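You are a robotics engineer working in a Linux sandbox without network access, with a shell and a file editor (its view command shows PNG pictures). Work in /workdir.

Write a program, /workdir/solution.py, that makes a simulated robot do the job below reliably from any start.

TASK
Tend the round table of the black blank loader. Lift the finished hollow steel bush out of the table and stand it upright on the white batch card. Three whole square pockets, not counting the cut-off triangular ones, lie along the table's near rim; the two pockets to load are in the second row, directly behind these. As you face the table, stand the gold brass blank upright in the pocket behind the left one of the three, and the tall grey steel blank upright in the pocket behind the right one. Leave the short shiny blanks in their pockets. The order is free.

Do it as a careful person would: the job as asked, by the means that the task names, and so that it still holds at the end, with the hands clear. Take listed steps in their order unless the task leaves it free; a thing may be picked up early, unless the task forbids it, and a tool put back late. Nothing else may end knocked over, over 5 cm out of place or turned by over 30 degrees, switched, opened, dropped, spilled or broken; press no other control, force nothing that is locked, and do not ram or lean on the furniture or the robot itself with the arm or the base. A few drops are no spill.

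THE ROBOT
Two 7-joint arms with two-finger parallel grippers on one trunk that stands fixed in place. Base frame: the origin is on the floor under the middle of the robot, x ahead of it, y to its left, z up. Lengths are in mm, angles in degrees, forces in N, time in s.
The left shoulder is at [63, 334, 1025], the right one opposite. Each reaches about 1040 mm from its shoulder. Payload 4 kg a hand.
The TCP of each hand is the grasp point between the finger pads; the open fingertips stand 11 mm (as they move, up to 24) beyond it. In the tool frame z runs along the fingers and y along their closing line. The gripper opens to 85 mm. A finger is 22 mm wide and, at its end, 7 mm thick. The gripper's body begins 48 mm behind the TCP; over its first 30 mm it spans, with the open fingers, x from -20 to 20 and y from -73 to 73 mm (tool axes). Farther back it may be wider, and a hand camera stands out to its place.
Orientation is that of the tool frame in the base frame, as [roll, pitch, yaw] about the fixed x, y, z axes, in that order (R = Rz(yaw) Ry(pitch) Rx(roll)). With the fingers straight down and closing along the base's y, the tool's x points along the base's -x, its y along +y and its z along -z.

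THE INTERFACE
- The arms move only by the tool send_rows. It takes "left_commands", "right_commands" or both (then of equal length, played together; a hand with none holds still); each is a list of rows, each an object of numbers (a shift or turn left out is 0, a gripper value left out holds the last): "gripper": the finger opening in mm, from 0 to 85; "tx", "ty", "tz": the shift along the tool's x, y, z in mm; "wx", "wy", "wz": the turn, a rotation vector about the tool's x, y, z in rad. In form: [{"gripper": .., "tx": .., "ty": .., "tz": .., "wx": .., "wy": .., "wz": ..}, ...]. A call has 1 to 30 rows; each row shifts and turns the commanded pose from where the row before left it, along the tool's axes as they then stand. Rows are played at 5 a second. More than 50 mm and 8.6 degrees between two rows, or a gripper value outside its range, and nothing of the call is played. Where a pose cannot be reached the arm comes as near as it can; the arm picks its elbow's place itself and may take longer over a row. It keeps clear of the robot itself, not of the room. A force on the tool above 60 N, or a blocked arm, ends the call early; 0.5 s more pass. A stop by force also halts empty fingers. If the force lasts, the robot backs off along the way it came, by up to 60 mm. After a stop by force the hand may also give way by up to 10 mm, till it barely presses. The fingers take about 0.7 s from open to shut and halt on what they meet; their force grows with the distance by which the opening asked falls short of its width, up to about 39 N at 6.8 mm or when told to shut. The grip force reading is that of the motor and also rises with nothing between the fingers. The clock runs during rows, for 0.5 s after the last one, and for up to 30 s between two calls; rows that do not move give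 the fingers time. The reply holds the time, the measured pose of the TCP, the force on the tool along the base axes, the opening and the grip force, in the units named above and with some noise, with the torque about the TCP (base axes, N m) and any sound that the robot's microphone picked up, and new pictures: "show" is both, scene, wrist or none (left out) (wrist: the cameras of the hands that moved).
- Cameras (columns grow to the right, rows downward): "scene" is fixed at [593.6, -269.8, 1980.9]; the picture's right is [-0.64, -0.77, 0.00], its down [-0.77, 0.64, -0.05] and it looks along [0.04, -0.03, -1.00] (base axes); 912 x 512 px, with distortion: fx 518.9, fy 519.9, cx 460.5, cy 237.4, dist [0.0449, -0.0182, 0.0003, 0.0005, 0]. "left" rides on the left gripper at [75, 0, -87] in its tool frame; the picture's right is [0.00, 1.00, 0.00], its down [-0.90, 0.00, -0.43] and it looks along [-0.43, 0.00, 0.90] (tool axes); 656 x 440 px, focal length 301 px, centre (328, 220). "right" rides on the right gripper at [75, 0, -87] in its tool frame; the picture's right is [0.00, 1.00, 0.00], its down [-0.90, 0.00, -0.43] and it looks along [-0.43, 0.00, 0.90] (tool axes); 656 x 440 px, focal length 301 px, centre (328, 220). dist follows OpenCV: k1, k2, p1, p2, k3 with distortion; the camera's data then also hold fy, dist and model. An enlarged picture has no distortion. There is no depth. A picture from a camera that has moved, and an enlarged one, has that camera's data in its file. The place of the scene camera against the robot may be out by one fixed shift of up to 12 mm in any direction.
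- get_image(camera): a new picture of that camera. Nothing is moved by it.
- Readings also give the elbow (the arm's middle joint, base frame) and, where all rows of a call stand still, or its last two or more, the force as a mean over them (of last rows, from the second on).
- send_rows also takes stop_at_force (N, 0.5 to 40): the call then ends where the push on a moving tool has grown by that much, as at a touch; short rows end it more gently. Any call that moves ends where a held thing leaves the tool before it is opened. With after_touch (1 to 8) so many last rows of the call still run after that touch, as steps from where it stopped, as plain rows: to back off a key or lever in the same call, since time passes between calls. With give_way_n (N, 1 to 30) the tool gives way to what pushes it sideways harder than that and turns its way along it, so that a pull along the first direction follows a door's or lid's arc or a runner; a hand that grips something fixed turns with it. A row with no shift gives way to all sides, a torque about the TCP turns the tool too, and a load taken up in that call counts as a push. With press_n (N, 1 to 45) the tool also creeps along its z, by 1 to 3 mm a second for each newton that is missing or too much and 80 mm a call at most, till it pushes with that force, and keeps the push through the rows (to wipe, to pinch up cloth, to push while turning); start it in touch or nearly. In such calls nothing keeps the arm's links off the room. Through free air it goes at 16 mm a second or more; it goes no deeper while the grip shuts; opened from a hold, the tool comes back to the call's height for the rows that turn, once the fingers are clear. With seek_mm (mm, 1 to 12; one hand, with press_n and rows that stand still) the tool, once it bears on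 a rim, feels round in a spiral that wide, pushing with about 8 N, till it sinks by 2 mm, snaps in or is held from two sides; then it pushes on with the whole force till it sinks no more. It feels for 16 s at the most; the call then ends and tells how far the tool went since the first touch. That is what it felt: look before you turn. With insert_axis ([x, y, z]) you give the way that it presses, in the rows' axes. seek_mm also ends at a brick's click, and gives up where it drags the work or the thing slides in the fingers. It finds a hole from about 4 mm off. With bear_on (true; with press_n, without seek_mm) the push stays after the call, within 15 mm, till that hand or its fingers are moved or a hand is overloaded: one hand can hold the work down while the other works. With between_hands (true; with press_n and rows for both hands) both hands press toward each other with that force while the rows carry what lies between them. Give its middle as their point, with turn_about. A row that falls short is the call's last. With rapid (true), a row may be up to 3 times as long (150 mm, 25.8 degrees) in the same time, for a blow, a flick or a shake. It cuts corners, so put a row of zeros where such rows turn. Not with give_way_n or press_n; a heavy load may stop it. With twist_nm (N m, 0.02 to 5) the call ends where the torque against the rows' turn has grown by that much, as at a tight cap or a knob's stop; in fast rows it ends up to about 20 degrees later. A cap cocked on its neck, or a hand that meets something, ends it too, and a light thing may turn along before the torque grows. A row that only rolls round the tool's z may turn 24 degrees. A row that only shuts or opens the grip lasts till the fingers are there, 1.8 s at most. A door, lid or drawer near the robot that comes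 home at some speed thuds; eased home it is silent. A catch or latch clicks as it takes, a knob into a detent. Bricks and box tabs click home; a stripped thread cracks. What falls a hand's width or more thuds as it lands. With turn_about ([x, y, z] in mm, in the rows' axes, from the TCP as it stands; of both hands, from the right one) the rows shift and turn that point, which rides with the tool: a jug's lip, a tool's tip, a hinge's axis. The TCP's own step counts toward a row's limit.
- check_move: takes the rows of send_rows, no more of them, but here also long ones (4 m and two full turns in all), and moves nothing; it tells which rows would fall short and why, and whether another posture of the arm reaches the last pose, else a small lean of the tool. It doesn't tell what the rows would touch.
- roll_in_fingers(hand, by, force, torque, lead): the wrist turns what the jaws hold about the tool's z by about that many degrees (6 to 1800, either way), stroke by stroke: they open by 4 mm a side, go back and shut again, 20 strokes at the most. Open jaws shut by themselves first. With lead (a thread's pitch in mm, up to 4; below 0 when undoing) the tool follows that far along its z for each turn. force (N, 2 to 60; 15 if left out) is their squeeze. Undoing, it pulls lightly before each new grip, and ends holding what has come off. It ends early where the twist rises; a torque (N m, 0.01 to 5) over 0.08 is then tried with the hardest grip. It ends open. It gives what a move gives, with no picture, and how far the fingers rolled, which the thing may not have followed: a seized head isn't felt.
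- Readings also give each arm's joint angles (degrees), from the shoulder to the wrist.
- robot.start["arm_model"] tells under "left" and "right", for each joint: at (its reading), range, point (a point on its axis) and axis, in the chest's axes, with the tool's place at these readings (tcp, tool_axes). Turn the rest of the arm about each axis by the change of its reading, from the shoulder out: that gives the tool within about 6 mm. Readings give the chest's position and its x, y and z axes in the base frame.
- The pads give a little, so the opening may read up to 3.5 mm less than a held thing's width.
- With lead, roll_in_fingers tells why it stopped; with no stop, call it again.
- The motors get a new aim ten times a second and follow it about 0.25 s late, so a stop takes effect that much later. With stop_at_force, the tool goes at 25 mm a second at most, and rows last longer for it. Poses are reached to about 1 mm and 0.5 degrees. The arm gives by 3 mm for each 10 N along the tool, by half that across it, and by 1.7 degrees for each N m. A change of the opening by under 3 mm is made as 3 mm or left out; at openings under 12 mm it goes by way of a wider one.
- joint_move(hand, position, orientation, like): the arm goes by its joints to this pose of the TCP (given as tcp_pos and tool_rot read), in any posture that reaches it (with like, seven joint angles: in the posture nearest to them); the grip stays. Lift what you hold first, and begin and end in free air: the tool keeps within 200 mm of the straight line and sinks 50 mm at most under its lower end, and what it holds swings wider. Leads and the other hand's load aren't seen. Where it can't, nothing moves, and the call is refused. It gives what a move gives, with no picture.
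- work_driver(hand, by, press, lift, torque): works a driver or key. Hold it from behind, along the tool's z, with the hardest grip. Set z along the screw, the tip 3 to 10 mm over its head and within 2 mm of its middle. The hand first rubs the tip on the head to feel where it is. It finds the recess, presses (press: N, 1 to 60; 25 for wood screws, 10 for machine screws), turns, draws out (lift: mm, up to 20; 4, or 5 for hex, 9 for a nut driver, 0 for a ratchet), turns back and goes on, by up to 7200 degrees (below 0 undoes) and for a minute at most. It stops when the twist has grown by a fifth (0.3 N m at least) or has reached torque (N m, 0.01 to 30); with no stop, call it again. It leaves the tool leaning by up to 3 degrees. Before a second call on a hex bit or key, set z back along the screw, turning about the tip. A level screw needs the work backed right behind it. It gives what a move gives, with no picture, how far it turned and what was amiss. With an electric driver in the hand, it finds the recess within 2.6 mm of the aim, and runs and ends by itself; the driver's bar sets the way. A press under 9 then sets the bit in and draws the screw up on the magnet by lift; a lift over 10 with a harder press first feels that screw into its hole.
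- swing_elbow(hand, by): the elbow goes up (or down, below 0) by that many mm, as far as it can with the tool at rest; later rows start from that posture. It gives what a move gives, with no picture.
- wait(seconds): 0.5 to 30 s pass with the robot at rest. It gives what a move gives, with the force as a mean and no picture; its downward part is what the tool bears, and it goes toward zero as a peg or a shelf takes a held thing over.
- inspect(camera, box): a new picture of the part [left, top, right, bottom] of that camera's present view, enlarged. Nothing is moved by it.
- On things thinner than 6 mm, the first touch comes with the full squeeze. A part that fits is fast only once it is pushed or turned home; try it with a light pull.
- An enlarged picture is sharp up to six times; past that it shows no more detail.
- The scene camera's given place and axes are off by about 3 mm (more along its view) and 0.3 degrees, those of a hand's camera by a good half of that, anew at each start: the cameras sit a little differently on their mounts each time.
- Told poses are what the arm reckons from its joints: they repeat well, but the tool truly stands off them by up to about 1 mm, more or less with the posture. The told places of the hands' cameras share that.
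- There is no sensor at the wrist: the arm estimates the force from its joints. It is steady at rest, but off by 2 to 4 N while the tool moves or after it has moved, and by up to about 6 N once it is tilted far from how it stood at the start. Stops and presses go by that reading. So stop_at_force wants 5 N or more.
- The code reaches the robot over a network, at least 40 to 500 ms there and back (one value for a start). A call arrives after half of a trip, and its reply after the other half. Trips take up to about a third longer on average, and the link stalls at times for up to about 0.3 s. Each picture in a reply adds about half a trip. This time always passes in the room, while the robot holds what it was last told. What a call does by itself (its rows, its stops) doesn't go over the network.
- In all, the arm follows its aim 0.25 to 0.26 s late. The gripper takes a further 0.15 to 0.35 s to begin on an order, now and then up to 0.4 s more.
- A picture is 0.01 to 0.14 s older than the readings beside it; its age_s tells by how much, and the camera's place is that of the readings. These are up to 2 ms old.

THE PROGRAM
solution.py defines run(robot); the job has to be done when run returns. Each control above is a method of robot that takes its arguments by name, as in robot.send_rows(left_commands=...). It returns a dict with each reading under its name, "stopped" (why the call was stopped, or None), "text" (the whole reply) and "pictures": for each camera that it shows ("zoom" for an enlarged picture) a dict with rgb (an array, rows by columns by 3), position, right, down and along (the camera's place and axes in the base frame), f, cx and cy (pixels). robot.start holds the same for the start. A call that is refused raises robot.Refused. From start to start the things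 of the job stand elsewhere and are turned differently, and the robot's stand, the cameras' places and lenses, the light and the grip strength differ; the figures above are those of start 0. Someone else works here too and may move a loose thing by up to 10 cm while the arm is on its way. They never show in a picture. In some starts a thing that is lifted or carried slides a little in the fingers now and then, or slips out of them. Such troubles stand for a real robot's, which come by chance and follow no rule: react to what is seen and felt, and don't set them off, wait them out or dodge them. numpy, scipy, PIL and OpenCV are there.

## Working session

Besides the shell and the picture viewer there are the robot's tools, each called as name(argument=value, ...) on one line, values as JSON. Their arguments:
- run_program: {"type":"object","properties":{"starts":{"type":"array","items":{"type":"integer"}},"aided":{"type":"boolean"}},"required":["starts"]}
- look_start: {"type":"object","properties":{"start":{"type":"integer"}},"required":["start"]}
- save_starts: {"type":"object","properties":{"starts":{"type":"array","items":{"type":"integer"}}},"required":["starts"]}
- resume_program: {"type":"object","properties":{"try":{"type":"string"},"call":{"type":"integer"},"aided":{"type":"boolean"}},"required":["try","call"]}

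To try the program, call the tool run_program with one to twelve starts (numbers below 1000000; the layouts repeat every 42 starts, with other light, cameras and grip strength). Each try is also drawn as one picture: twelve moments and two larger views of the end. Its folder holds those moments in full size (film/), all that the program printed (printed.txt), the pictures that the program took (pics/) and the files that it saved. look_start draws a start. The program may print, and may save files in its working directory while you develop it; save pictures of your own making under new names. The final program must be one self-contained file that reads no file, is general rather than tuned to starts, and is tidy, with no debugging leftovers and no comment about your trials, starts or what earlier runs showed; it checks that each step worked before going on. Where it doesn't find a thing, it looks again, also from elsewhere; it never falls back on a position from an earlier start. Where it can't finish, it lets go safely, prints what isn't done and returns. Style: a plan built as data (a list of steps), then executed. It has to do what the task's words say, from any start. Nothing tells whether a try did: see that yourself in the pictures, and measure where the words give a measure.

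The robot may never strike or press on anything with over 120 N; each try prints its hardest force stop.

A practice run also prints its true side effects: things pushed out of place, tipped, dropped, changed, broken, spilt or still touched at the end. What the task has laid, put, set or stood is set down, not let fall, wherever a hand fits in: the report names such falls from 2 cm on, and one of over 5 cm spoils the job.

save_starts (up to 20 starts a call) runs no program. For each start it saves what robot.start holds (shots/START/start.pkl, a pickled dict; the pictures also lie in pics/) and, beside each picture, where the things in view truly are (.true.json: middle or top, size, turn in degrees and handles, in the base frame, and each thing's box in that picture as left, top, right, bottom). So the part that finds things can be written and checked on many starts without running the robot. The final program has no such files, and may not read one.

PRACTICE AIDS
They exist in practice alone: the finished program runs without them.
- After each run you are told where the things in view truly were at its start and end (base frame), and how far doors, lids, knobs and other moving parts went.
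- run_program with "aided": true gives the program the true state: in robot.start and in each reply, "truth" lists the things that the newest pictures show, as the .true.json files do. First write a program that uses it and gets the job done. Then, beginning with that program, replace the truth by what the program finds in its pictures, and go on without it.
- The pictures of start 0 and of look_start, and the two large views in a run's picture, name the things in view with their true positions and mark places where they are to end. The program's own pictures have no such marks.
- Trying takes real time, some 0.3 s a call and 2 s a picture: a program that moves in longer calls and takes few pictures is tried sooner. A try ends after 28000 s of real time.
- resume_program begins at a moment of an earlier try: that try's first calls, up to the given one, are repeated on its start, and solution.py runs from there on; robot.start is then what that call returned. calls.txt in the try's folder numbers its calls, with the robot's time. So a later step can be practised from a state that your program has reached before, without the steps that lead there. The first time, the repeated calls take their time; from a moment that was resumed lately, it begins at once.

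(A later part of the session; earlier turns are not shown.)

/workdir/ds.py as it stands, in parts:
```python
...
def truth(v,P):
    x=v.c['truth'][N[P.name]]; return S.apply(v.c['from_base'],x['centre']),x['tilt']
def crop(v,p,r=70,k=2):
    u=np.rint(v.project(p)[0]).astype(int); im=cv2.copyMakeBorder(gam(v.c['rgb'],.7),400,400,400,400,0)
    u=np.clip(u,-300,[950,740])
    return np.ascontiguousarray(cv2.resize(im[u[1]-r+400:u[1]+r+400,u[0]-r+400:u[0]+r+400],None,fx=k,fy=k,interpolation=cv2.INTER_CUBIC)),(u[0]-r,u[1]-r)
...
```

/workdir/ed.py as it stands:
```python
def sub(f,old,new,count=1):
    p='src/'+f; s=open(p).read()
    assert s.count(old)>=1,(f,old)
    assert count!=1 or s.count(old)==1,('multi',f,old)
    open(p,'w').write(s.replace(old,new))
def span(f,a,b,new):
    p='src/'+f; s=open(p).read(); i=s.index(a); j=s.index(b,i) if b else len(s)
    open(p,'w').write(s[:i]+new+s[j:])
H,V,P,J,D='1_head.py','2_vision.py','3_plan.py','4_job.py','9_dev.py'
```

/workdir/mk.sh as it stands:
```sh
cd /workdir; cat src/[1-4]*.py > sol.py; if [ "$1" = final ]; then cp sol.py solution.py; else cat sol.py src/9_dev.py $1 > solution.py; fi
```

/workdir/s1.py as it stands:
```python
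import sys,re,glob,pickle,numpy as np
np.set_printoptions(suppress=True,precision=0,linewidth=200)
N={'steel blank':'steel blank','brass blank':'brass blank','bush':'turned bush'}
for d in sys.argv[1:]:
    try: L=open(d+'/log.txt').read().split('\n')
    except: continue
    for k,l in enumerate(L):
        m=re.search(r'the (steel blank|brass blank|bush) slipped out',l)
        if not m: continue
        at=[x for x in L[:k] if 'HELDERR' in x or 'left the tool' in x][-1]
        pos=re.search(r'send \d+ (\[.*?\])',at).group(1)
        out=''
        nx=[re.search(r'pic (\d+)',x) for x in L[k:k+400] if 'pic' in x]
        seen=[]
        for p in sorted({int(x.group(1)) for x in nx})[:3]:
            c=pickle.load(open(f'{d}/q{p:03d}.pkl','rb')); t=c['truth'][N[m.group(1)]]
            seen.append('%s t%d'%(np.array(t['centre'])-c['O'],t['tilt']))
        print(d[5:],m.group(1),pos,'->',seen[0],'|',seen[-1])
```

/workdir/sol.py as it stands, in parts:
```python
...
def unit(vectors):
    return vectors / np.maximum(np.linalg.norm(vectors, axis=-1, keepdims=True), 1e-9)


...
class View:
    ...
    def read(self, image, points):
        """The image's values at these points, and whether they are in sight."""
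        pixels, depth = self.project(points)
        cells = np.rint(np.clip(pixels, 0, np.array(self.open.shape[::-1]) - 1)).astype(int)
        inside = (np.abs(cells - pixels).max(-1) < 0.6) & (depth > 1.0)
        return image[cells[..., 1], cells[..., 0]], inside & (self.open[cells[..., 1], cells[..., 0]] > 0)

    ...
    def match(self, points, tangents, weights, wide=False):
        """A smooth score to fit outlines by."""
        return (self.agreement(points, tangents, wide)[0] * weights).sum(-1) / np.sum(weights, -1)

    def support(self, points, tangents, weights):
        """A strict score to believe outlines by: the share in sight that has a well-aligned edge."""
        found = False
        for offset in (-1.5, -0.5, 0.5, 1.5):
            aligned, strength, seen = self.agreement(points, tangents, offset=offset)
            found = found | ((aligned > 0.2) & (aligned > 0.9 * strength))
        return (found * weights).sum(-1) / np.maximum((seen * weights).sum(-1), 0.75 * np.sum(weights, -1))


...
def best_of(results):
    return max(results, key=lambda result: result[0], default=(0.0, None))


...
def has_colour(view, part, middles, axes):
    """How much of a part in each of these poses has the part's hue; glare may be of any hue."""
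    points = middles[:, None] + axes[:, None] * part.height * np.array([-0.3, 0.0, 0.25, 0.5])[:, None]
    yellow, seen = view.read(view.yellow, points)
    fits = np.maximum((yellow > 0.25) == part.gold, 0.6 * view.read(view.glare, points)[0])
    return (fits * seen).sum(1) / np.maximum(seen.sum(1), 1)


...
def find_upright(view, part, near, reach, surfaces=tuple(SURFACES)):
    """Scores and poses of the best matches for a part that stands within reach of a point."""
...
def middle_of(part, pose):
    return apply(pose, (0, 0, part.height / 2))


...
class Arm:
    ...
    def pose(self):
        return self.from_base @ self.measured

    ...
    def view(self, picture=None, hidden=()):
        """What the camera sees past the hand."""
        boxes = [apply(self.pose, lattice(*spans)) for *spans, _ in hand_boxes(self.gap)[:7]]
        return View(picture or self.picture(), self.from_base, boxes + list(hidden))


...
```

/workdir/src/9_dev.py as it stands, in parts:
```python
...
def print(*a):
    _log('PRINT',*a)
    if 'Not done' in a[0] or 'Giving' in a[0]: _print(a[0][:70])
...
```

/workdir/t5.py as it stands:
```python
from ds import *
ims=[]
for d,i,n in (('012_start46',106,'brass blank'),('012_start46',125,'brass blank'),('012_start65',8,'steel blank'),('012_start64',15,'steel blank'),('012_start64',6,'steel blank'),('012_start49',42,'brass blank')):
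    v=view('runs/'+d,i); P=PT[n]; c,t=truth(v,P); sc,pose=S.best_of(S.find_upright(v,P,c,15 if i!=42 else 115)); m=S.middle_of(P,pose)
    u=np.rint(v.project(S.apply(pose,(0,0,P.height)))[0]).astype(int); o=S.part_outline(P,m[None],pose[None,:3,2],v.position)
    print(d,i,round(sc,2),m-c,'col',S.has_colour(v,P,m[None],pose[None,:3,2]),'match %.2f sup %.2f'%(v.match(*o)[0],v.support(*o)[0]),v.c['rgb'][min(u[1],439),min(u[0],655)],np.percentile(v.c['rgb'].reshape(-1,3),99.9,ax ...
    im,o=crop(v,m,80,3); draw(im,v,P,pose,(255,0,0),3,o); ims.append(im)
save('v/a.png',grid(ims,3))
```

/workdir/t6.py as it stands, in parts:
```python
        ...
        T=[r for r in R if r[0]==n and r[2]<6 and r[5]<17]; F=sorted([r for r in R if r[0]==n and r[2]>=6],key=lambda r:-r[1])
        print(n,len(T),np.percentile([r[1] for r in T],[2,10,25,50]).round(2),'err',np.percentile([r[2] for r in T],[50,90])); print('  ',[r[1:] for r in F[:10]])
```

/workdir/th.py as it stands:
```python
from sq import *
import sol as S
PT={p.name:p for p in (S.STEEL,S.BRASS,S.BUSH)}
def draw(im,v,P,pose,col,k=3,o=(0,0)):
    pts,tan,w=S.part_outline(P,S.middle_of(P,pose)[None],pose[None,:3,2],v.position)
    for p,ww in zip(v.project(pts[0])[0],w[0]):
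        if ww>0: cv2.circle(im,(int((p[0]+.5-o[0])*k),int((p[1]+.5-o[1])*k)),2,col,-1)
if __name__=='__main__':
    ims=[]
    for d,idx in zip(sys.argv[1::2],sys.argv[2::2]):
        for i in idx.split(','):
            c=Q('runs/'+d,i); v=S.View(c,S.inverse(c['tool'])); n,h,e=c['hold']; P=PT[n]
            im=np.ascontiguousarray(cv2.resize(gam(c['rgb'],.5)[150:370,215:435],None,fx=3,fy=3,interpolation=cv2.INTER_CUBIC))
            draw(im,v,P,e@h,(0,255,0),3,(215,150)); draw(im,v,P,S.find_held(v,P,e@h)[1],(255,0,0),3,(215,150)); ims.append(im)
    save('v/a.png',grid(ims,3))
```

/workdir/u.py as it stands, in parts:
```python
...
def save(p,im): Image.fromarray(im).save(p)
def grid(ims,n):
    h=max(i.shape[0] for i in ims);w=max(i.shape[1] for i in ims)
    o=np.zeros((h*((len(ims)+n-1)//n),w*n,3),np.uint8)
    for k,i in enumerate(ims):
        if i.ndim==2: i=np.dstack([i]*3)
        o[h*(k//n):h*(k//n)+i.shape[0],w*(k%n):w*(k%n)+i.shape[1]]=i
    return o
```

```bash
cd /workdir && cat > e7.py <<'EOF'
from ed import *
sub(V,'''    fits = np.maximum((yellow > 0.25) == part.gold, 0.6 * view.read(view.glare, points)[0])
    return (fits * seen).sum(1) / np.maximum(seen.sum(1), 1)
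''','''    glare = view.read(view.glare, points)[0]
    fits, weights = np.maximum((yellow > 0.25) == part.gold, 0.6 * glare), seen * np.where(glare, 0.2, 1.0)
    return (fits * weights).sum(1) / np.maximum(weights.sum(1), 0.2)
''')
sub(V,"* weights).sum(-1) / np.sum(weights, -1)","* weights).sum(-1) / np.maximum(weights.sum(-1), 1)")
sub(V,'''        return (found * weights).sum(-1) / np.maximum((seen * weights).sum(-1), 0.75 * np.sum(weights, -1))
''','''        return (found * weights).sum(-1) / np.maximum((seen * weights).sum(-1), 0.73 * weights.sum(-1) + 1)
''')
EOF
python e7.py && sh mk.sh && sed -i "s/print('  ',\[r\[1:\] for r in F\[:10\]\])/print('  ',[(float(r[1]),float(r[2]))+r[3:] for r in F[:10]])/" t6.py && python t5.py && OMP_NUM_THREADS=1 timeout 560 python t6.py runs/012_* runs/010_*
```

```text
012_start46 106 0.84 [-1.7  1.9  0. ] col [0.9] match 0.47 sup 0.87 [228 220 216] [233. 227. 224.]
012_start46 125 0.79 [-3.4  0.8 -0.5] col [0.9] match 0.45 sup 0.90 [224 219 215] [228. 222. 221.]
012_start65 8 0.82 [-1.1  1.2  0. ] col [1.] match 0.16 sup 0.79 [ 91 106 115] [117. 134. 155.]
012_start64 15 0.82 [-0.4 -1.4  0. ] col [1.] match 0.20 sup 0.81 [63 78 88] [204. 221. 226.]
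012_start64 6 0.81 [-0.8 -2.5  0. ] col [1.] match 0.21 sup 0.70 [ 80  95 106] [137. 144. 175.]
012_start49 42 0.65 [ 9.9 47.   0. ] col [1.] match 0.44 sup 0.75 [65 59 22] [254. 255. 255.]
steel blank 70 [0.2 0.6 0.8 0.8] err [2.1 3.5]
   [(0.55, 296.3, '012_start49', 199, 15, 18), (0.54, 302.7, '012_start47', 108, 15, 22), (0.52, 296.2, '012_start49', 154, 15, 18), (0.51, 33.4, '012_start66', 117, 15, 207), (0.47, 36.8, '010_start12', 79, 15, 151), (0.46, 296.1, '012_start49', 109, 15, 18), (0.45, 39.4, '010_start28', 29, 15, 154), (0.45, 99.1, '010_start17', 20, 0, 36), (0.44, 233.5, '010_start2', 202, 15, 16), (0.43, 264.0, '010_start7', 97, 15, 13)]
brass blank 78 [0.4 0.7 0.8 0.8] err [1.9 3.5]
   [(0.84, 6.4, '012_start65', 7, 0, 154), (0.71, 667.2, '012_start66', 47, 0, 10), (0.69, 774.5, '012_start58', 55, 0, 14), (0.68, 624.7, '010_start24', 34, 0, 11), (0.64, 644.2, '010_start12', 23, 0, 11), (0.62, 453.5, '010_start5', 31, 0, 12), (0.4, 232.8, '010_start24', 106, 15, 21), (0.39, 38.2, '012_start65', 7, 0, 184), (0.37, 25.3, '010_start5', 4, 0, 212), (0.35, 26.7, '012_start54', 4, 0, 203)]
bush 67 [0.4 0.7 0.7 0.8] err [2.2 3.3]
   [(0.65, 11.8, '012_start49', 172, 32, 187), (0.6, 12.4, '012_start47', 108, 34, 291), (0.59, 14.1, '012_start49', 182, 32, 188), (0.58, 13.7, '012_start49', 210, 32, 188), (0.52, 29.4, '012_start49', 45, 15, 182), (0.51, 13.5, '012_start49', 154, 32, 103), (0.51, 13.5, '012_start49', 199, 32, 188), (0.51, 14.4, '012_start47', 146, 34, 294), (0.5, 11.9, '012_start49', 109, 32, 282), (0.5, 30.3, '010_start12', 20, 15, 192)]
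```

```bash
cd /workdir && cat > t7.py <<'EOF'
from ds import *
ims=[]
for d,i,n,o in (('012_start66',47,'brass blank','steel blank'),('012_start58',55,'brass blank','steel blank'),('010_start24',34,'brass blank','steel blank'),('012_start65',7,'brass blank','brass blank'),('012_start49',199,'steel blank','bush'),('012_start66',117,'steel blank','steel blank')):
    v=view('runs/'+d,i); P=PT[n]; c,t=truth(v,PT[o]); sc,pose=S.best_of(S.find_upright(v,P,c,30)); m=S.middle_of(P,pose)
    pts=m+pose[:3,2]*P.height*np.array([-0.3, 0.0, 0.25, 0.5])[:,None]
    print(d,i,round(sc,2),m-c,'col',S.has_colour(v,P,m[None],pose[None,:3,2]),v.read(v.yellow,pts)[0].round(2).tolist(),v.read(v.c['rgb'],pts)[0].tolist(),np.median(v.yellow))
    im,o=crop(v,m,80,3); draw(im,v,P,pose,(255,0,0),3,o); ims.append(im)
save('v/a.png',grid(ims,3))
EOF
python t7.py
```

```text
012_start66 47 0.71 [-4.1 -2.  10. ] col [0.6] [-0.0, -0.0, -0.0, -0.019999999552965164] [[227, 237, 232], [231, 241, 235], [226, 235, 230], [214, 226, 224]] -0.07436371
012_start58 55 0.69 [-8.3 -5.4 10. ] col [0.6] [-0.05999999865889549, -0.05999999865889549, -0.07000000029802322, -0.07000000029802322] [[204, 221, 227], [207, 224, 230], [202, 220, 227], [195, 214, 222]] -0.1432209
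010_start24 34 0.68 [-4.7  3.4 10. ] col [0.6] [-0.03999999910593033, -0.03999999910593033, -0.029999999329447746, -0.05000000074505806] [[235, 252, 255], [236, 252, 254], [239, 255, 255], [231, 249, 255]] -0.15070319
012_start65 7 0.83 [-1.9  6.1  0. ] col [1.] [0.4000000059604645, 0.4399999976158142, 0.5199999809265137, 0.4699999988079071] [[23, 22, 9], [33, 29, 13], [44, 40, 15], [154, 148, 86]] -0.20380306
012_start49 199 0.54 [-15.4  10.3   3. ] col [1.] [-0.28999999165534973, -0.23000000417232513, -0.03999999910593033, -0.15000000596046448] [[3, 5, 13], [37, 45, 57], [238, 254, 255], [126, 141, 155]] -0.15033245
012_start66 117 0.64 [ 1.3  2.8 -0.4] col [1.] [-0.09000000357627869, -0.07999999821186066, -0.07000000029802322, -0.18000000715255737] [[36, 42, 45], [51, 55, 58], [47, 53, 54], [109, 122, 142]] -0.086988926
```

View /workdir/v/a.png

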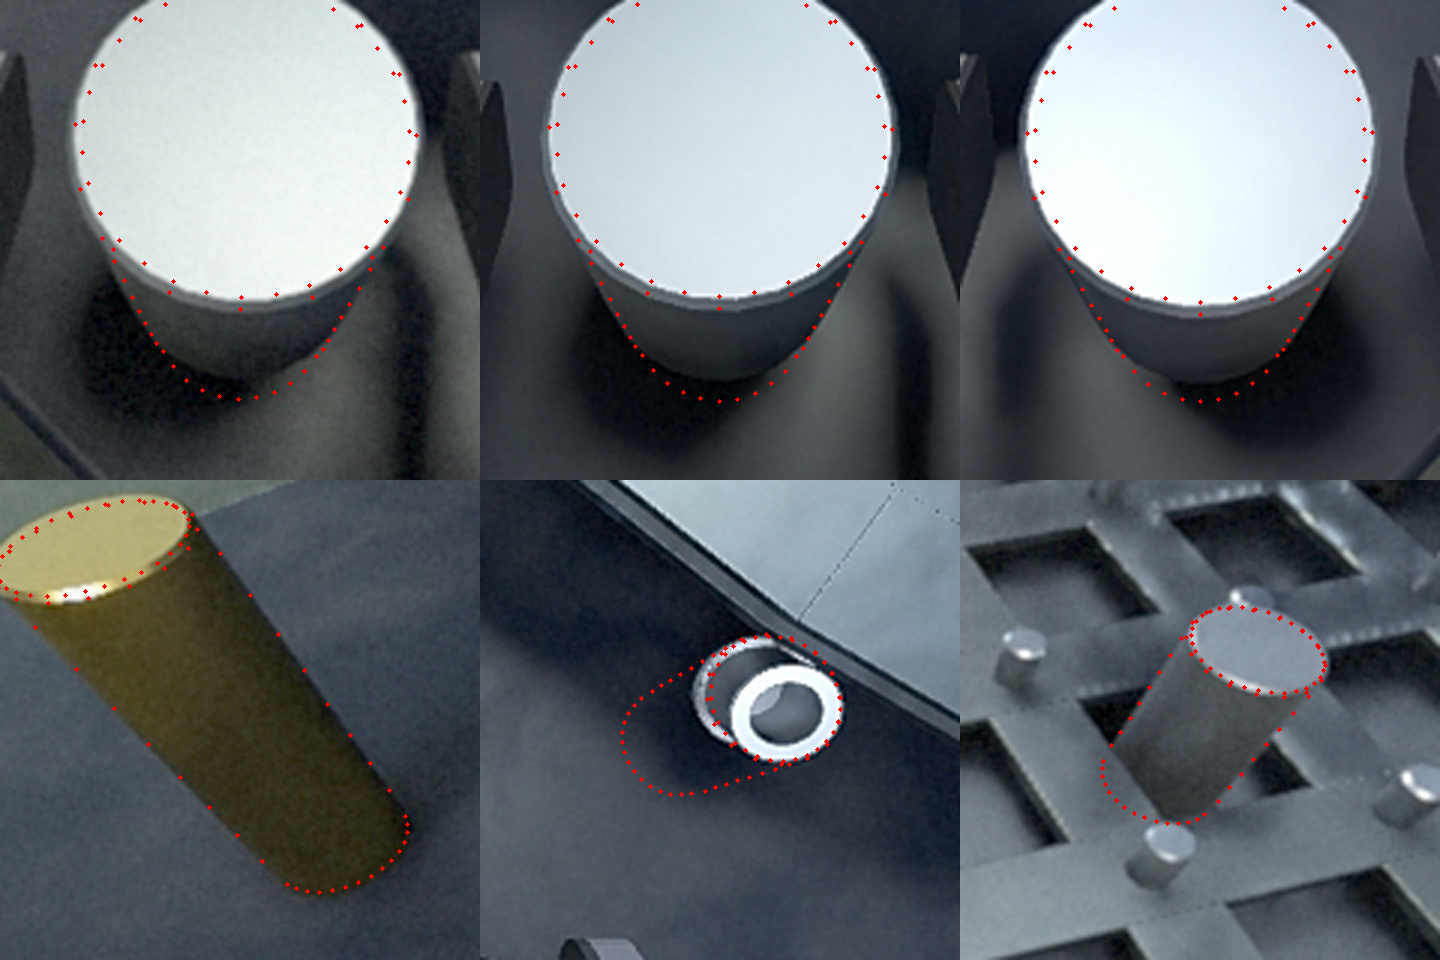

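```bash
cd /workdir && cat > e8.py <<'EOF'
from ed import *
sub(V,'''    points = middles[:, None] + axes[:, None] * part.height * np.array([-0.3, 0.0, 0.25, 0.5])[:, None]
''','''    toward = unit(np.cross(np.cross(axes, view.position - middles), axes))
    level, outward = np.array([(-0.25, 0.0, 0.25, 0.5), (0.8, 0.8, 0.8, 0.0)])[..., None]
    points = middles[:, None] + part.height * level * axes[:, None] + part.radius * outward * toward[:, None]
''')
EOF
python e8.py && sh mk.sh && python t5.py && OMP_NUM_THREADS=1 timeout 560 python t6.py runs/012_* runs/010_*
```

```text
012_start46 106 0.84 [-1.7  1.9  0. ] col [1.] match 0.47 sup 0.87 [228 220 216] [233. 227. 224.]
012_start46 125 0.79 [-3.4  0.8 -0.5] col [1.] match 0.45 sup 0.90 [224 219 215] [228. 222. 221.]
012_start65 8 0.82 [-1.1  1.2  0. ] col [1.] match 0.16 sup 0.79 [ 91 106 115] [117. 134. 155.]
012_start64 15 0.82 [-0.4 -1.4  0. ] col [1.] match 0.20 sup 0.81 [63 78 88] [204. 221. 226.]
012_start64 6 0.81 [-0.8 -2.5  0. ] col [1.] match 0.21 sup 0.70 [ 80  95 106] [137. 144. 175.]
012_start49 42 0.65 [ 9.9 47.   0. ] col [1.] match 0.44 sup 0.75 [65 59 22] [254. 255. 255.]
steel blank 70 [0.2 0.6 0.8 0.8] err [2.1 3.5]
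   [(0.56, 702.2, '012_start66', 98, 15, 15), (0.55, 296.3, '012_start49', 199, 15, 18), (0.54, 302.7, '012_start47', 108, 15, 22), (0.52, 296.2, '012_start49', 154, 15, 18), (0.51, 33.4, '012_start66', 117, 15, 207), (0.47, 36.8, '010_start12', 79, 15, 151), (0.46, 296.1, '012_start49', 109, 15, 18), (0.45, 39.4, '010_start28', 29, 15, 154), (0.45, 884.4, '012_start48', 76, 15, 10), (0.45, 99.1, '010_start17', 20, 0, 36)]
brass blank 81 [0.2 0.5 0.7 0.8] err [1.9 3.5]
   [(0.84, 6.4, '012_start65', 7, 0, 154), (0.39, 38.2, '012_start65', 7, 0, 184), (0.37, 25.3, '010_start5', 4, 0, 212), (0.36, 575.2, '012_start44', 36, 0, 43), (0.35, 26.7, '012_start54', 4, 0, 203), (0.34, 654.0, '010_start17', 48, 0, 45), (0.33, 26.3, '010_start11', 5, 0, 108), (0.33, 27.9, '012_start44', 4, 0, 146), (0.31, 599.2, '012_start64', 53, 0, 46), (0.31, 25.1, '012_start49', 102, 0, 619)]
bush 67 [0.4 0.7 0.7 0.8] err [2.2 3.3]
   [(0.65, 11.8, '012_start49', 172, 32, 187), (0.6, 12.4, '012_start47', 108, 34, 291), (0.59, 14.1, '012_start49', 182, 32, 188), (0.58, 13.7, '012_start49', 210, 32, 188), (0.52, 29.4, '012_start49', 45, 15, 182), (0.51, 13.5, '012_start49', 154, 32, 103), (0.51, 13.5, '012_start49', 199, 32, 188), (0.51, 14.4, '012_start47', 146, 34, 294), (0.5, 11.9, '012_start49', 109, 32, 282), (0.5, 30.3, '010_start12', 20, 15, 192)]
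```

run_program(starts=[0,2,4,5,6,7,8,12,16,24,28,53], aided=true)

```text
start 0: the program ran to its end; ended at 366 s after 237 calls; force stops 0; side effects: none; picture: runs/013_start0/film.png
truly, at the start (base frame, mm): turned bush middle [739.0, -265.0, 932.0], turned 0.0 degrees; batch card middle [570.0, 37.0, 821.0], turned 90.0 degrees; steel blank middle [576.0, 154.0, 850.0], turned 87.0 degrees; second loading pocket top [757.0, -452.0, 916.0], turned -180.0 degrees; brass blank middle [573.0, 232.0, 860.0], turned -13.0 degrees; first loading pocket top [757.0, -268.0, 916.0], turned -180.0 degrees
truly, at the end (base frame, mm): turned bush middle [569.0, 34.0, 842.0], turned -14.0 degrees; batch card middle [570.0, 37.0, 821.0], turned 90.0 degrees; steel blank middle [749.0, -451.0, 945.0], turned 28.0 degrees; second loading pocket top [757.0, -452.0, 916.0], turned -180.0 degrees; brass blank middle [745.0, -271.0, 955.0], turned -23.0 degrees; first loading pocket top [757.0, -268.0, 916.0], turned -180.0 degrees

start 2: the program ran to its end; ended at 335 s after 243 calls; force stops 0; side effects: none; picture: runs/013_start2/film.png
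truly, at the start (base frame, mm): turned bush middle [739.0, -265.0, 932.0], turned 0.0 degrees; batch card middle [570.0, 51.0, 821.0], turned 90.0 degrees; steel blank middle [577.0, 146.0, 850.0], turned 126.0 degrees; second loading pocket top [757.0, -452.0, 916.0], turned -180.0 degrees; brass blank middle [568.0, 267.0, 860.0], turned -140.0 degrees; first loading pocket top [757.0, -268.0, 916.0], turned -180.0 degrees
truly, at the end (base frame, mm): turned bush middle [570.0, 53.0, 842.0], turned 3.0 degrees; batch card middle [570.0, 51.0, 821.0], turned 90.0 degrees; steel blank middle [748.0, -450.0, 945.0], turned 78.0 degrees; second loading pocket top [757.0, -452.0, 916.0], turned -180.0 degrees; brass blank middle [746.0, -266.0, 955.0], turned -116.0 degrees; first loading pocket top [757.0, -268.0, 916.0], turned -180.0 degrees

start 4: the program ran to its end; ended at 344 s after 264 calls; force stops 0; side effects: none; picture: runs/013_start4/film.png
truly, at the start (base frame, mm): turned bush middle [739.0, -265.0, 932.0], turned 0.0 degrees; batch card middle [573.0, 130.0, 821.0], turned 75.0 degrees; steel blank middle [563.0, 311.0, 850.0], turned -36.0 degrees; second loading pocket top [757.0, -452.0, 916.0], turned -180.0 degrees; brass blank middle [580.0, 406.0, 860.0], turned 85.0 degrees; first loading pocket top [757.0, -268.0, 916.0], turned -180.0 degrees
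truly, at the end (base frame, mm): turned bush middle [572.0, 132.0, 842.0], turned 10.0 degrees; batch card middle [573.0, 130.0, 821.0], turned 75.0 degrees; steel blank middle [748.0, -448.0, 945.0], turned -110.0 degrees; second loading pocket top [757.0, -452.0, 916.0], turned -180.0 degrees; brass blank middle [746.0, -265.0, 955.0], turned 113.0 degrees; first loading pocket top [757.0, -268.0, 916.0], turned -180.0 degrees

start 5: the program ran to its end; ended at 448 s after 268 calls; force stops 0; side effects: none; picture: runs/013_start5/film.png
truly, at the start (base frame, mm): turned bush middle [739.0, -215.0, 932.0], turned 0.0 degrees; batch card middle [570.0, 95.0, 821.0], turned 90.0 degrees; steel blank middle [558.0, 193.0, 850.0], turned 71.0 degrees; second loading pocket top [757.0, -402.0, 916.0], turned -180.0 degrees; brass blank middle [539.0, 355.0, 860.0], turned -112.0 degrees; first loading pocket top [757.0, -218.0, 916.0], turned -180.0 degrees
truly, at the end (base frame, mm): turned bush middle [572.0, 96.0, 842.0], turned -41.0 degrees; batch card middle [570.0, 93.0, 821.0], turned 90.0 degrees; steel blank middle [749.0, -400.0, 945.0], turned 14.0 degrees; second loading pocket top [757.0, -402.0, 916.0], turned -180.0 degrees; brass blank middle [747.0, -217.0, 955.0], turned -121.0 degrees; first loading pocket top [757.0, -218.0, 916.0], turned -180.0 degrees

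start 6: the program ran to its end; ended at 420 s after 256 calls; force stops 0; side effects: none; picture: runs/013_start6/film.png
truly, at the start (base frame, mm): turned bush middle [739.0, -315.0, 932.0], turned 0.0 degrees; batch card middle [625.0, 76.0, 821.0], turned 173.0 degrees; steel blank middle [551.0, 286.0, 850.0], turned -9.0 degrees; second loading pocket top [757.0, -502.0, 916.0], turned -180.0 degrees; brass blank middle [555.0, 356.0, 860.0], turned 24.0 degrees; first loading pocket top [757.0, -318.0, 916.0], turned -180.0 degrees
truly, at the end (base frame, mm): turned bush middle [621.0, 79.0, 842.0], turned -13.0 degrees; batch card middle [625.0, 76.0, 821.0], turned 173.0 degrees; steel blank middle [749.0, -501.0, 945.0], turned -10.0 degrees; second loading pocket top [757.0, -502.0, 916.0], turned -180.0 degrees; brass blank middle [746.0, -316.0, 955.0], turned 12.0 degrees; first loading pocket top [757.0, -318.0, 916.0], turned -180.0 degrees

start 7: the program ran to its end; ended at 362 s after 267 calls; force stops 0; side effects: none; picture: runs/013_start7/film.png
truly, at the start (base frame, mm): turned bush middle [739.0, -265.0, 932.0], turned 0.0 degrees; batch card middle [570.0, 98.0, 821.0], turned 90.0 degrees; steel blank middle [587.0, 258.0, 850.0], turned -3.0 degrees; second loading pocket top [757.0, -452.0, 916.0], turned -180.0 degrees; brass blank middle [601.0, 367.0, 860.0], turned -22.0 degrees; first loading pocket top [757.0, -268.0, 916.0], turned -180.0 degrees
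truly, at the end (base frame, mm): turned bush middle [571.0, 94.0, 842.0], turned 12.0 degrees; batch card middle [570.0, 98.0, 821.0], turned 90.0 degrees; steel blank middle [749.0, -453.0, 945.0], turned -69.0 degrees; second loading pocket top [757.0, -452.0, 916.0], turned -180.0 degrees; brass blank middle [746.0, -268.0, 955.0], turned 18.0 degrees; first loading pocket top [757.0, -268.0, 916.0], turned -180.0 degrees

start 8: the program ran to its end; ended at 445 s after 315 calls; force stops 0; side effects: none; picture: runs/013_start8/film.png
truly, at the start (base frame, mm): turned bush middle [739.0, -265.0, 932.0], turned 0.0 degrees; batch card middle [566.0, 167.0, 821.0], turned -14.0 degrees; steel blank middle [570.0, 253.0, 850.0], turned 0.0 degrees; second loading pocket top [757.0, -452.0, 916.0], turned -180.0 degrees; brass blank middle [561.0, 329.0, 860.0], turned 142.0 degrees; first loading pocket top [757.0, -268.0, 916.0], turned -180.0 degrees
truly, at the end (base frame, mm): turned bush middle [564.0, 161.0, 842.0], turned 33.0 degrees; batch card middle [566.0, 158.0, 821.0], turned -10.0 degrees; steel blank middle [750.0, -449.0, 946.0], turned -60.0 degrees; second loading pocket top [757.0, -452.0, 916.0], turned -180.0 degrees; brass blank middle [747.0, -266.0, 955.0], turned 118.0 degrees; first loading pocket top [757.0, -268.0, 916.0], turned -180.0 degrees

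start 12: the program ran to its end; ended at 1761 s after 939 calls; force stops 0; side effects: bush tipped; picture: runs/013_start12/film.png
truly, at the start (base frame, mm): turned bush middle [739.0, -265.0, 932.0], turned 0.0 degrees; batch card middle [560.0, 151.0, 821.0], turned -2.0 degrees; steel blank middle [583.0, 275.0, 850.0], turned -36.0 degrees; second loading pocket top [757.0, -452.0, 916.0], turned -180.0 degrees; brass blank middle [568.0, 430.0, 860.0], turned -75.0 degrees; first loading pocket top [757.0, -268.0, 916.0], turned -180.0 degrees
truly, at the end (base frame, mm): turned bush middle [657.0, -279.0, 917.0], turned -69.0 degrees; batch card middle [560.0, 151.0, 821.0], turned -2.0 degrees; steel blank middle [747.0, -453.0, 945.0], turned -82.0 degrees; second loading pocket top [757.0, -452.0, 916.0], turned -180.0 degrees; brass blank middle [747.0, -269.0, 955.0], turned -73.0 degrees; first loading pocket top [757.0, -268.0, 916.0], turned -180.0 degrees
Not done: bush to the card

start 16: the program ran to its end; ended at 521 s after 285 calls; force stops 0; side effects: none; picture: runs/013_start16/film.png
truly, at the start (base frame, mm): turned bush middle [789.0, -215.0, 932.0], turned 0.0 degrees; batch card middle [652.0, 175.0, 821.0], turned 6.0 degrees; steel blank middle [645.0, 367.0, 850.0], turned 90.0 degrees; second loading pocket top [807.0, -402.0, 916.0], turned -180.0 degrees; brass blank middle [638.0, 434.0, 860.0], turned -62.0 degrees; first loading pocket top [807.0, -218.0, 916.0], turned -180.0 degrees
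truly, at the end (base frame, mm): turned bush middle [651.0, 172.0, 842.0], turned 5.0 degrees; batch card middle [652.0, 175.0, 821.0], turned 7.0 degrees; steel blank middle [799.0, -404.0, 945.0], turned 29.0 degrees; second loading pocket top [807.0, -402.0, 916.0], turned -180.0 degrees; brass blank middle [792.0, -218.0, 954.0], turned -58.0 degrees; first loading pocket top [807.0, -218.0, 916.0], turned -180.0 degrees

start 24: the program ran to its end; ended at 319 s after 222 calls; force stops 0; side effects: none; picture: runs/013_start24/film.png
truly, at the start (base frame, mm): turned bush middle [739.0, -265.0, 932.0], turned 0.0 degrees; batch card middle [574.0, 139.0, 821.0], turned 34.0 degrees; steel blank middle [570.0, 241.0, 850.0], turned 0.0 degrees; second loading pocket top [757.0, -452.0, 916.0], turned -180.0 degrees; brass blank middle [555.0, 304.0, 860.0], turned -107.0 degrees; first loading pocket top [757.0, -268.0, 916.0], turned -180.0 degrees
truly, at the end (base frame, mm): turned bush middle [575.0, 135.0, 842.0], turned 7.0 degrees; batch card middle [574.0, 139.0, 821.0], turned 34.0 degrees; steel blank middle [748.0, -453.0, 945.0], turned -67.0 degrees; second loading pocket top [757.0, -452.0, 916.0], turned -180.0 degrees; brass blank middle [746.0, -270.0, 955.0], turned -121.0 degrees; first loading pocket top [757.0, -268.0, 916.0], turned -180.0 degrees

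start 28: the program ran to its end; ended at 604 s after 331 calls; force stops 0; side effects: none; picture: runs/013_start28/film.png
truly, at the start (base frame, mm): turned bush middle [739.0, -215.0, 932.0], turned 0.0 degrees; batch card middle [562.0, 188.0, 821.0], turned 2.0 degrees; steel blank middle [574.0, 298.0, 850.0], turned -138.0 degrees; second loading pocket top [757.0, -402.0, 916.0], turned -180.0 degrees; brass blank middle [558.0, 361.0, 860.0], turned 175.0 degrees; first loading pocket top [757.0, -218.0, 916.0], turned -180.0 degrees
truly, at the end (base frame, mm): turned bush middle [559.0, 187.0, 842.0], turned 119.0 degrees; batch card middle [562.0, 188.0, 821.0], turned 2.0 degrees; steel blank middle [748.0, -402.0, 945.0], turned 137.0 degrees; second loading pocket top [757.0, -402.0, 916.0], turned -180.0 degrees; brass blank middle [737.0, -218.0, 952.0], turned 163.0 degrees; first loading pocket top [757.0, -218.0, 916.0], turned -180.0 degrees

start 53: the program ran to its end; ended at 374 s after 255 calls; force stops 0; side effects: none; picture: runs/013_start53/film.png
truly, at the start (base frame, mm): turned bush middle [789.0, -215.0, 932.0], turned 0.0 degrees; batch card middle [672.0, 185.0, 821.0], turned 105.0 degrees; steel blank middle [630.0, 347.0, 850.0], turned 43.0 degrees; second loading pocket top [807.0, -402.0, 916.0], turned -180.0 degrees; brass blank middle [620.0, 430.0, 860.0], turned 0.0 degrees; first loading pocket top [807.0, -218.0, 916.0], turned -180.0 degrees
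truly, at the end (base frame, mm): turned bush middle [676.0, 185.0, 842.0], turned 4.0 degrees; batch card middle [672.0, 185.0, 821.0], turned 105.0 degrees; steel blank middle [798.0, -400.0, 945.0], turned 27.0 degrees; second loading pocket top [807.0, -402.0, 916.0], turned -180.0 degrees; brass blank middle [796.0, -216.0, 955.0], turned -35.0 degrees; first loading pocket top [807.0, -218.0, 916.0], turned -180.0 degrees
```

```bash
cd /workdir && rm -rf src_013 && cp -r src src_013; python s1.py runs/013_* | cut -c1-130; python lg.py runs/013_start12 | cut -c1-150 | head -16; echo; grep -E "find_tumbled.*nv[23]" runs/013_start12/log.txt | sed 's/  */ /g' | cut -c1-140 | head -12
```

```text
013_start0 bush [-203.9  134.4  -15.6] -> [-193.  121.  -76.] t0 | [-193.  121.  -76.] t0
013_start12 bush [-81.7 102.9  58.5] -> [-98.  84.   2.] t77 | [-98.  84.   2.] t77
013_start28 bush [-80.9 105.7  49.9] -> [-100.   77.    1.] t76 | [-100.   77.    1.] t76
== runs/013_start12
  44.4 CHOSE steel blank right up [-178.1 634.8 -96. ] [ 0. -92. 0.] 13.7
 131.4 CHOSE bush right up [-13.1 95.2 -3.5] [-203. -325. -96.] 14.2
 155.4  held pic 36 0.94 d [-7.8 -0.1 -8.7] ang 0.0 #88 at [-79.8 102.7  51.7] [-11.1  -0.8  -8.3] tilt 16/15
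 157.5  #90 [-81.7 102.9  58.5] az 31 ln 69 F [ 2.  -2.2  0.8] STOP  the held thing left the tool; the 
 161.3 PRINT bush to the ledge: the bush slipped out of the fingers
 357.0 CHOSE bush right down [-78.2 88. -4.4] [-203. -325. -96.] 40.1
 357.0 FORCED flipped [-103.4, -30.2, -150.5, 93.5, 14.2, 41.6, -62.2]
 395.2 PRINT bush to the ledge: the fingers did not close on the bush
 395.2 CHOSE bush right down [-79.1 88.4 -4.4] [-203. -325. -96.] 39.9
 409.5 PRINT bush to the ledge: the fingers did not close on the bush
 409.5 CHOSE bush right down [-79.3 81.4 -4.4] [-203. -325. -96.] 41.6
 424.0 PRINT bush to the ledge: the fingers did not close on the bush
 424.0 CHOSE bush right down [-79.6 83.2 -4.3] [-203. -325. -96.] 35.7
 438.4 PRINT bush to the ledge: the fingers did not close on the bush
 438.4 CHOSE bush right down [-79.6 83.2 -4.3] [-203. -325. -96.] 35.3

 243.7 find_tumbled pic 47 nv3 bush 85 0.48 [-97.4 84.9 0.1] ax [-1. -0.2 0.2] err [ 3.6 -0.7 -1.9] (20.5s)
 283.0 find_tumbled pic 50 nv3 bush 85 0.39 [-247.5 499. -78.3] ax [-1. 0. -0.1] err [-146.1 413.5 -80.2] (2.1s)
 299.8 find_tumbled pic 53 nv3 bush 85 0.28 [-108. 6.4 10.3] ax [-0.9 0. -0.4] err [ -7.1 -79.2 8.3] (14.3s)
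 333.4 find_tumbled pic 56 nv3 bush 85 0.23 [-232.7 460.7 -78.2] ax [-1. -0. -0.1] err [-131.4 375.3 -80.2] (2.2s)
 357.0 find_tumbled pic 59 nv3 bush 85 0.27 [-238.8 349.8 -78.3] ax [-1. 0. -0.1] err [-137.6 264.4 -80.2] (1.6s)
1027.1 find_tumbled pic 221 nv3 bush 85 0.52 [-100.2 81.4 0.2] ax [-1. -0.1 0.3] err [ 2.8 -1.2 -0.8] (21.6s)
1068.8 find_tumbled pic 224 nv3 bush 85 0.39 [-247.6 499.1 -78.2] ax [-1. 0. -0.1] err [-144.2 416.7 -79.2] (2.3s)
1085.8 find_tumbled pic 227 nv3 bush 85 0.24 [-106. 8.1 9.2] ax [-0.9 -0. -0.5] err [ -3. -74.5 8.2] (16.1s)
1120.6 find_tumbled pic 230 nv3 bush 85 0.39 [-246.3 500.1 -78.2] ax [-1. 0. -0.1] err [-143. 417.6 -79.2] (2.0s)
1140.0 find_tumbled pic 233 nv3 bush 85 0.09 [-180.7 316.3 -78.2] ax [ 1. -0.3 -0.1] err [-77.5 233.8 -79.2] (1.9s)
1447.2 find_tumbled pic 298 nv3 bush 85 0.51 [-99.2 80.8 -0.2] ax [-1. -0.1 0.2] err [ 2.8 -1.7 -1.2] (18.1s)
1484.1 find_tumbled pic 301 nv3 bush 85 0.38 [-247.8 498.9 -78.2] ax [-1. 0. -0.1] err [-145.4 416.5 -79.2] (1.7s)
```

```bash
cd /workdir && cat > shw.sh <<'EOF'
awk -v a=$2 -v b=$3 '$1>=a && $1<=b' runs/$1/log.txt | grep -v -E "plan_tr| 115 " | sed 's/ el \[[^]]*\]//; s/  */ /g' | cut -c1-${4:-160}; echo
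EOF
sh shw.sh 013_start12 148 162; sh shw.sh 013_start12 380 410;  grep -E "find_held|PRINT" runs/013_start12/log.txt | awk '$1>380' | grep -B1 "did not close" | grep find_held | cut -c1-80 | head -30; grep -B6 "did not close" runs/013_start12/log.txt | grep -o " g [0-9.]*" | awk '$2<45' | tr '\n' ' '; python lg.py runs/013_start28 | cut -c1-150 | head -24
```

```text
 150.4 #84 r send 5 [-21.7 88. 66.1] az 35 ln 68 g 31.5 F [ 1.4 -3.2 0.4] q [-29 42 -24 103 71 -35 -20] HELDERR [-3.2 -0. 1.2] tilt 15/15 
 150.4 find_held pic 34 0.98 d [-0.5 0.1 0.6] ang 1.0 (0.4s)
 152.7 #86 r send 4 [-45.1 87.8 60.2] az 35 ln 68 g 31.5 F [ 0.8 -2.2 -0.4] q [-30 41 -23 108 68 -37 -15] HELDERR [-4.2 -0.3 1.2] tilt 15/15 
 152.7 find_held pic 35 0.97 d [-0.6 -0. 1.2] ang 0.8 (0.4s)
 155.4 find_held pic 36 0.94 d [-7.8 -0.1 -8.7] ang 0.0 (0.4s)
 157.5 #90 r send 2 [-81.7 102.9 58.5] az 31 ln 69 g 0.0 F [ 2. -2.2 0.8] q [-27 37 -21 118 51 -41 -3] HELDERR [-35. 5.1 -17.4] tilt 77/15 STOP the held thing l
 159.6 #92 r send 1 [-81.6 102.9 58.7] az 31 ln 69 g 52.0 F [ 2.1 -2.2 0.9] q [-27 37 -21 118 51 -41 -3] 
 161.3 PRINT bush to the ledge: the bush slipped out of the fingers

 381.3 #170 r send 10 [-123.3 81. 123.6] az 6 ln 17 g 85.1 F [ 0.7 -1.2 0.9] q [ 5 25 1 77 -1 60 5] 
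 382.9 #171 r send 1 [-123.5 80.9 123.7] az 6 ln 17 g 52.0 F [ 0.8 -1.2 0.6] q [ 5 25 1 78 -1 60 5] 
 382.9 fit_tumbled pic 60 bush 0.52 [-97.4 82.2 0.1] ax [-1. -0.1 0.2] err [ 3.6 -3.4 -1.9]
 385.3 #173 r send 6 [-113.6 80.2 56.9] az 6 ln 17 g 52.0 F [ 0.8 -0.7 0.4] q [ 5 30 0 84 -1 50 5] 
 385.3 fit_tumbled pic 61 bush 0.66 [-97.4 82.9 0.1] ax [-1. -0.2 0.2] err [ 3.6 -2.7 -1.9]
 388.3 #175 r send 9 [-100.5 82.2 16.5] az 7 ln 17 g 52.0 F [1.5 1.2 1.3] q [ 4 34 0 84 -1 45 6] 
 388.3 fit_tumbled pic 62 bush 0.70 [-98.3 85.2 0.1] ax [-1. -0.2 0.2] err [ 2.7 -0.4 -1.9]
 390.6 #177 r send 1 [-101.3 82.1 17.1] az 7 ln 17 g 38.9 F [ 2.5 -0.2 1.5] q [ 4 33 0 84 -1 45 6] 
 390.6 find_held pic 63 0.74 d [-1. 0.1 1.5] ang 0.0 (0.2s)
 392.5 #179 r send 1 [-101.3 82.2 16.9] az 7 ln 17 g 52.0 F [1.5 0.4 1.3] q [ 4 33 0 84 -1 45 6] 
 395.2 #180 r send 10 [-123.3 78.6 123.9] az 7 ln 17 g 52.0 F [ 1.1 1. -1. ] q [ 4 25 0 77 -1 60 6] 
 395.2 PRINT bush to the ledge: the fingers did not close on the bush
 395.2 CHOSE bush right down [-79.1 88.4 -4.4] [-203. -325. -96.] 39.9
 395.2 fit_tumbled pic 64 bush 0.61 [-98.5 81.1 0.1] ax [-1. -0.1 0.2] err [ 3.5 -1.4 -0.9]
 399.3 #182 r send 6 [-115.2 78.9 57. ] az 7 ln 17 g 52.0 F [ 0.4 -2. 0.3] q [ 4 29 0 84 -1 50 6] 
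 399.3 fit_tumbled pic 65 bush 0.68 [-98.3 79.8 0.1] ax [-1. -0.1 0.2] err [ 3.7 -2.8 -0.9]
 402.4 #184 r send 9 [-102.6 79.7 16.9] az 7 ln 17 g 52.0 F [ 0.9 -1. -0.1] q [ 4 33 0 85 -1 45 6] 
 402.4 fit_tumbled pic 66 bush 0.62 [-98.6 79.4 0.1] ax [-1. -0.1 0.2] err [ 3.3 -3.2 -0.9]
 404.9 #186 r send 1 [-103.1 81.3 17.5] az 7 ln 18 g 38.4 F [2.6 1.4 0. ] q [ 4 33 0 85 -1 44 6] 
 404.9 find_held pic 67 0.63 d [-1.5 1.3 -0.7] ang 0.0 (0.2s)
 406.8 #188 r send 1 [-102.6 79.9 17.2] az 7 ln 18 g 52.4 F [ 1.5 -0.7 -0.7] q [ 4 33 0 85 -1 44 6] 
 409.5 #189 r send 10 [-125.1 76.7 124.3] az 7 ln 18 g 52.4 F [ 1.8 -0.2 -0.3] q [ 4 25 0 78 -1 60 6] 
 409.5 PRINT bush to the ledge: the fingers did not close on the bush
 409.5 CHOSE bush right down [-79.3 81.4 -4.4] [-203. -325. -96.] 41.6

 390.6     find_held pic 63 0.74 d [-1.   0.1  1.5] ang 0.0 (0.2s)
 404.9     find_held pic 67 0.63 d [-1.5  1.3 -0.7] ang 0.0 (0.2s)
 419.4     find_held pic 71 0.80 d [-0.5 -0.2  0.3] ang 0.0 (0.1s)
 433.9     find_held pic 75 0.87 d [-0.7 -1.   0.4] ang 0.0 (0.1s)
 447.5     find_held pic 79 0.87 d [-1.6 -0.9 -0.3] ang 0.0 (0.1s)
 461.1     find_held pic 83 0.82 d [-1.4 -0.5 -0.6] ang 0.0 (0.2s)
 474.6     find_held pic 87 0.82 d [-0.3 -0.9 -1. ] ang 0.0 (0.1s)
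 488.2     find_held pic 91 0.88 d [-0.9 -0.9  0. ] ang 0.0 (0.2s)
 502.9     find_held pic 95 0.86 d [-0.6 -0.8 -0.2] ang 0.0 (0.2s)
 516.7     find_held pic 99 0.80 d [-0.3 -0.7  0.1] ang 0.0 (0.2s)
 531.5     find_held pic 103 0.87 d [ 0.1 -0.7 -0.4] ang 0.0 (0.2s)
 751.0     find_held pic 160 0.82 d [-0.9 -1.1 -0.8] ang 0.0 (0.2s)
 765.4     find_held pic 164 0.85 d [-0.6 -0.6 -0.6] ang 0.0 (0.2s)
 779.6     find_held pic 168 0.86 d [-1.2 -0.6 -0.1] ang 0.0 (0.2s)
 794.1     find_held pic 172 0.86 d [-0.5 -0.8 -0.8] ang 0.0 (0.2s)
 808.7     find_held pic 176 0.80 d [-0.8 -0.4  0.1] ang 0.0 (0.2s)
 822.8     find_held pic 180 0.82 d [ 0.1 -0.7  0.2] ang 0.0 (0.2s)
 837.1     find_held pic 184 0.80 d [-0.5 -1.1 -0.8] ang 0.0 (0.2s)
 851.3     find_held pic 188 0.80 d [-0.3 -0.3 -0.9] ang 0.0 (0.2s)
 866.8     find_held pic 192 0.84 d [-0.1 -0.9 -0.1] ang 0.0 (0.2s)
 881.2     find_held pic 196 0.81 d [-0.5 -1.  -0.3] ang 0.0 (0.2s)
 896.4     find_held pic 200 0.84 d [-0.  -0.8 -0.2] ang 0.0 (0.2s)
 910.7     find_held pic 204 0.80 d [ 0.7 -0.4 -0.4] ang 0.0 (0.2s)
1164.4     find_held pic 237 0.76 d [-2.2 -1.1  0.4] ang 0.0 (0.2s)
1180.3     find_held pic 241 0.83 d [-1.5 -1.2  0.3] ang 0.0 (0.2s)
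1196.3     find_held pic 245 0.68 d [-1.3 -1.3 -0.3] ang 0.0 (0.2s)
1210.3     find_held pic 249 0.73 d [-2.1 -1.2 -1.1] ang 0.0 (0.2s)
1225.3     find_held pic 253 0.72 d [-1.1 -1.2 -0.2] ang 0.0 (0.2s)
1241.4     find_held pic 257 0.85 d [-1.8 -1.1 -0.4] ang 0.0 (0.2s)
1255.5     find_held pic 261 0.80 d [-1.2 -0.5 -0.7] ang 0.0 (0.2s)
 g 38.9  g 38.4  g 38.9  g 38.4  g 38.4  g 38.4  g 38.4  g 38.4  g 38.4  g 38.4  g 38.4  g 38.0  g 38.4  g 38.4  g 38.4  g 38.4  g 38.4  g 38.0  g 38.4  g 38.4  g 38.0  g 38.4  g 38.4  g 37.3  g 38.4  g 36.8  g 36.8  g 37.3  g 38.4  g 38.4  g 36.8  g 38.4  g 38.4  g 38.4  g 36.8  g 38.4  g 38.4  g 38.9  g 38.4  g 38.4  g 38.4  g 38.4  g 38.9  g 38.4  g 38.9  g 38.9  g 38.4 == runs/013_start28
  43.4 CHOSE steel blank right up [-179.9 606.6 -96. ] [ 0. -92. 0.] 14.7
 129.7 CHOSE bush right up [-13.1 94.4 -3.5] [-203. -325. -96.] 15.0
 152.9  #92 [-80.9 105.7  49.9] az 0 ln 71 F [ 2.6  1.  -0.5] STOP  the held thing left the tool; the 
 156.6 PRINT bush to the ledge: the bush slipped out of the fingers
 339.6 CHOSE bush right down [-81.4 85.5 -5.4] [-203. -325. -96.] 33.8
 397.8  held pic 72 0.72 d [-17.7  -0.8 -10.4] ang 0.0 #198 at [-214.6  -51.2  -56.8] [-12.3   0.4 -10.1] tilt 0/0
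 407.5 PRINT bush to the ledge: the bush is not where it was
 407.5 FORCED flipped [-63.7, 34.7, -22.3, 126.4, 103.6, -49.1, 152.8]
 416.4 FORCED fell short
 431.6 CHOSE brass blank right up [-193.5 690.4 -96. ] [ 0. 92. 0.] 10.2
 452.6 CHOSE brass blank right up [-196.3 671.5 -96. ] [ 0. 92. 0.] 9.3
 508.8 CHOSE bush right up [-192.9 -32.9 -96. ] [-191.8 504.6 -94. ] 12.1
 524.1  held pic 105 0.98 d [ -9.    0.2 -10.9] ang 0.2 #281 at [-207.6   48.2  -54.7] [-10.1  -0.5 -10.8] tilt 0/0
 531.2 CHOSE bush right up [-210.5 46.8 -96. ] [-195.5 496.4 -94. ] 10.3
   swings 12 qmin [ -90.  -40.  -83.   75. -165.  -72.  -93.] qmax [ 66.  74.  38. 140. 176. 103. 176.]
   steel blank [ -1.2 -92. 30.3] 15 brass blank [-10. 92. 39.9] 15 bush [-3. -1. 21.] 0
```

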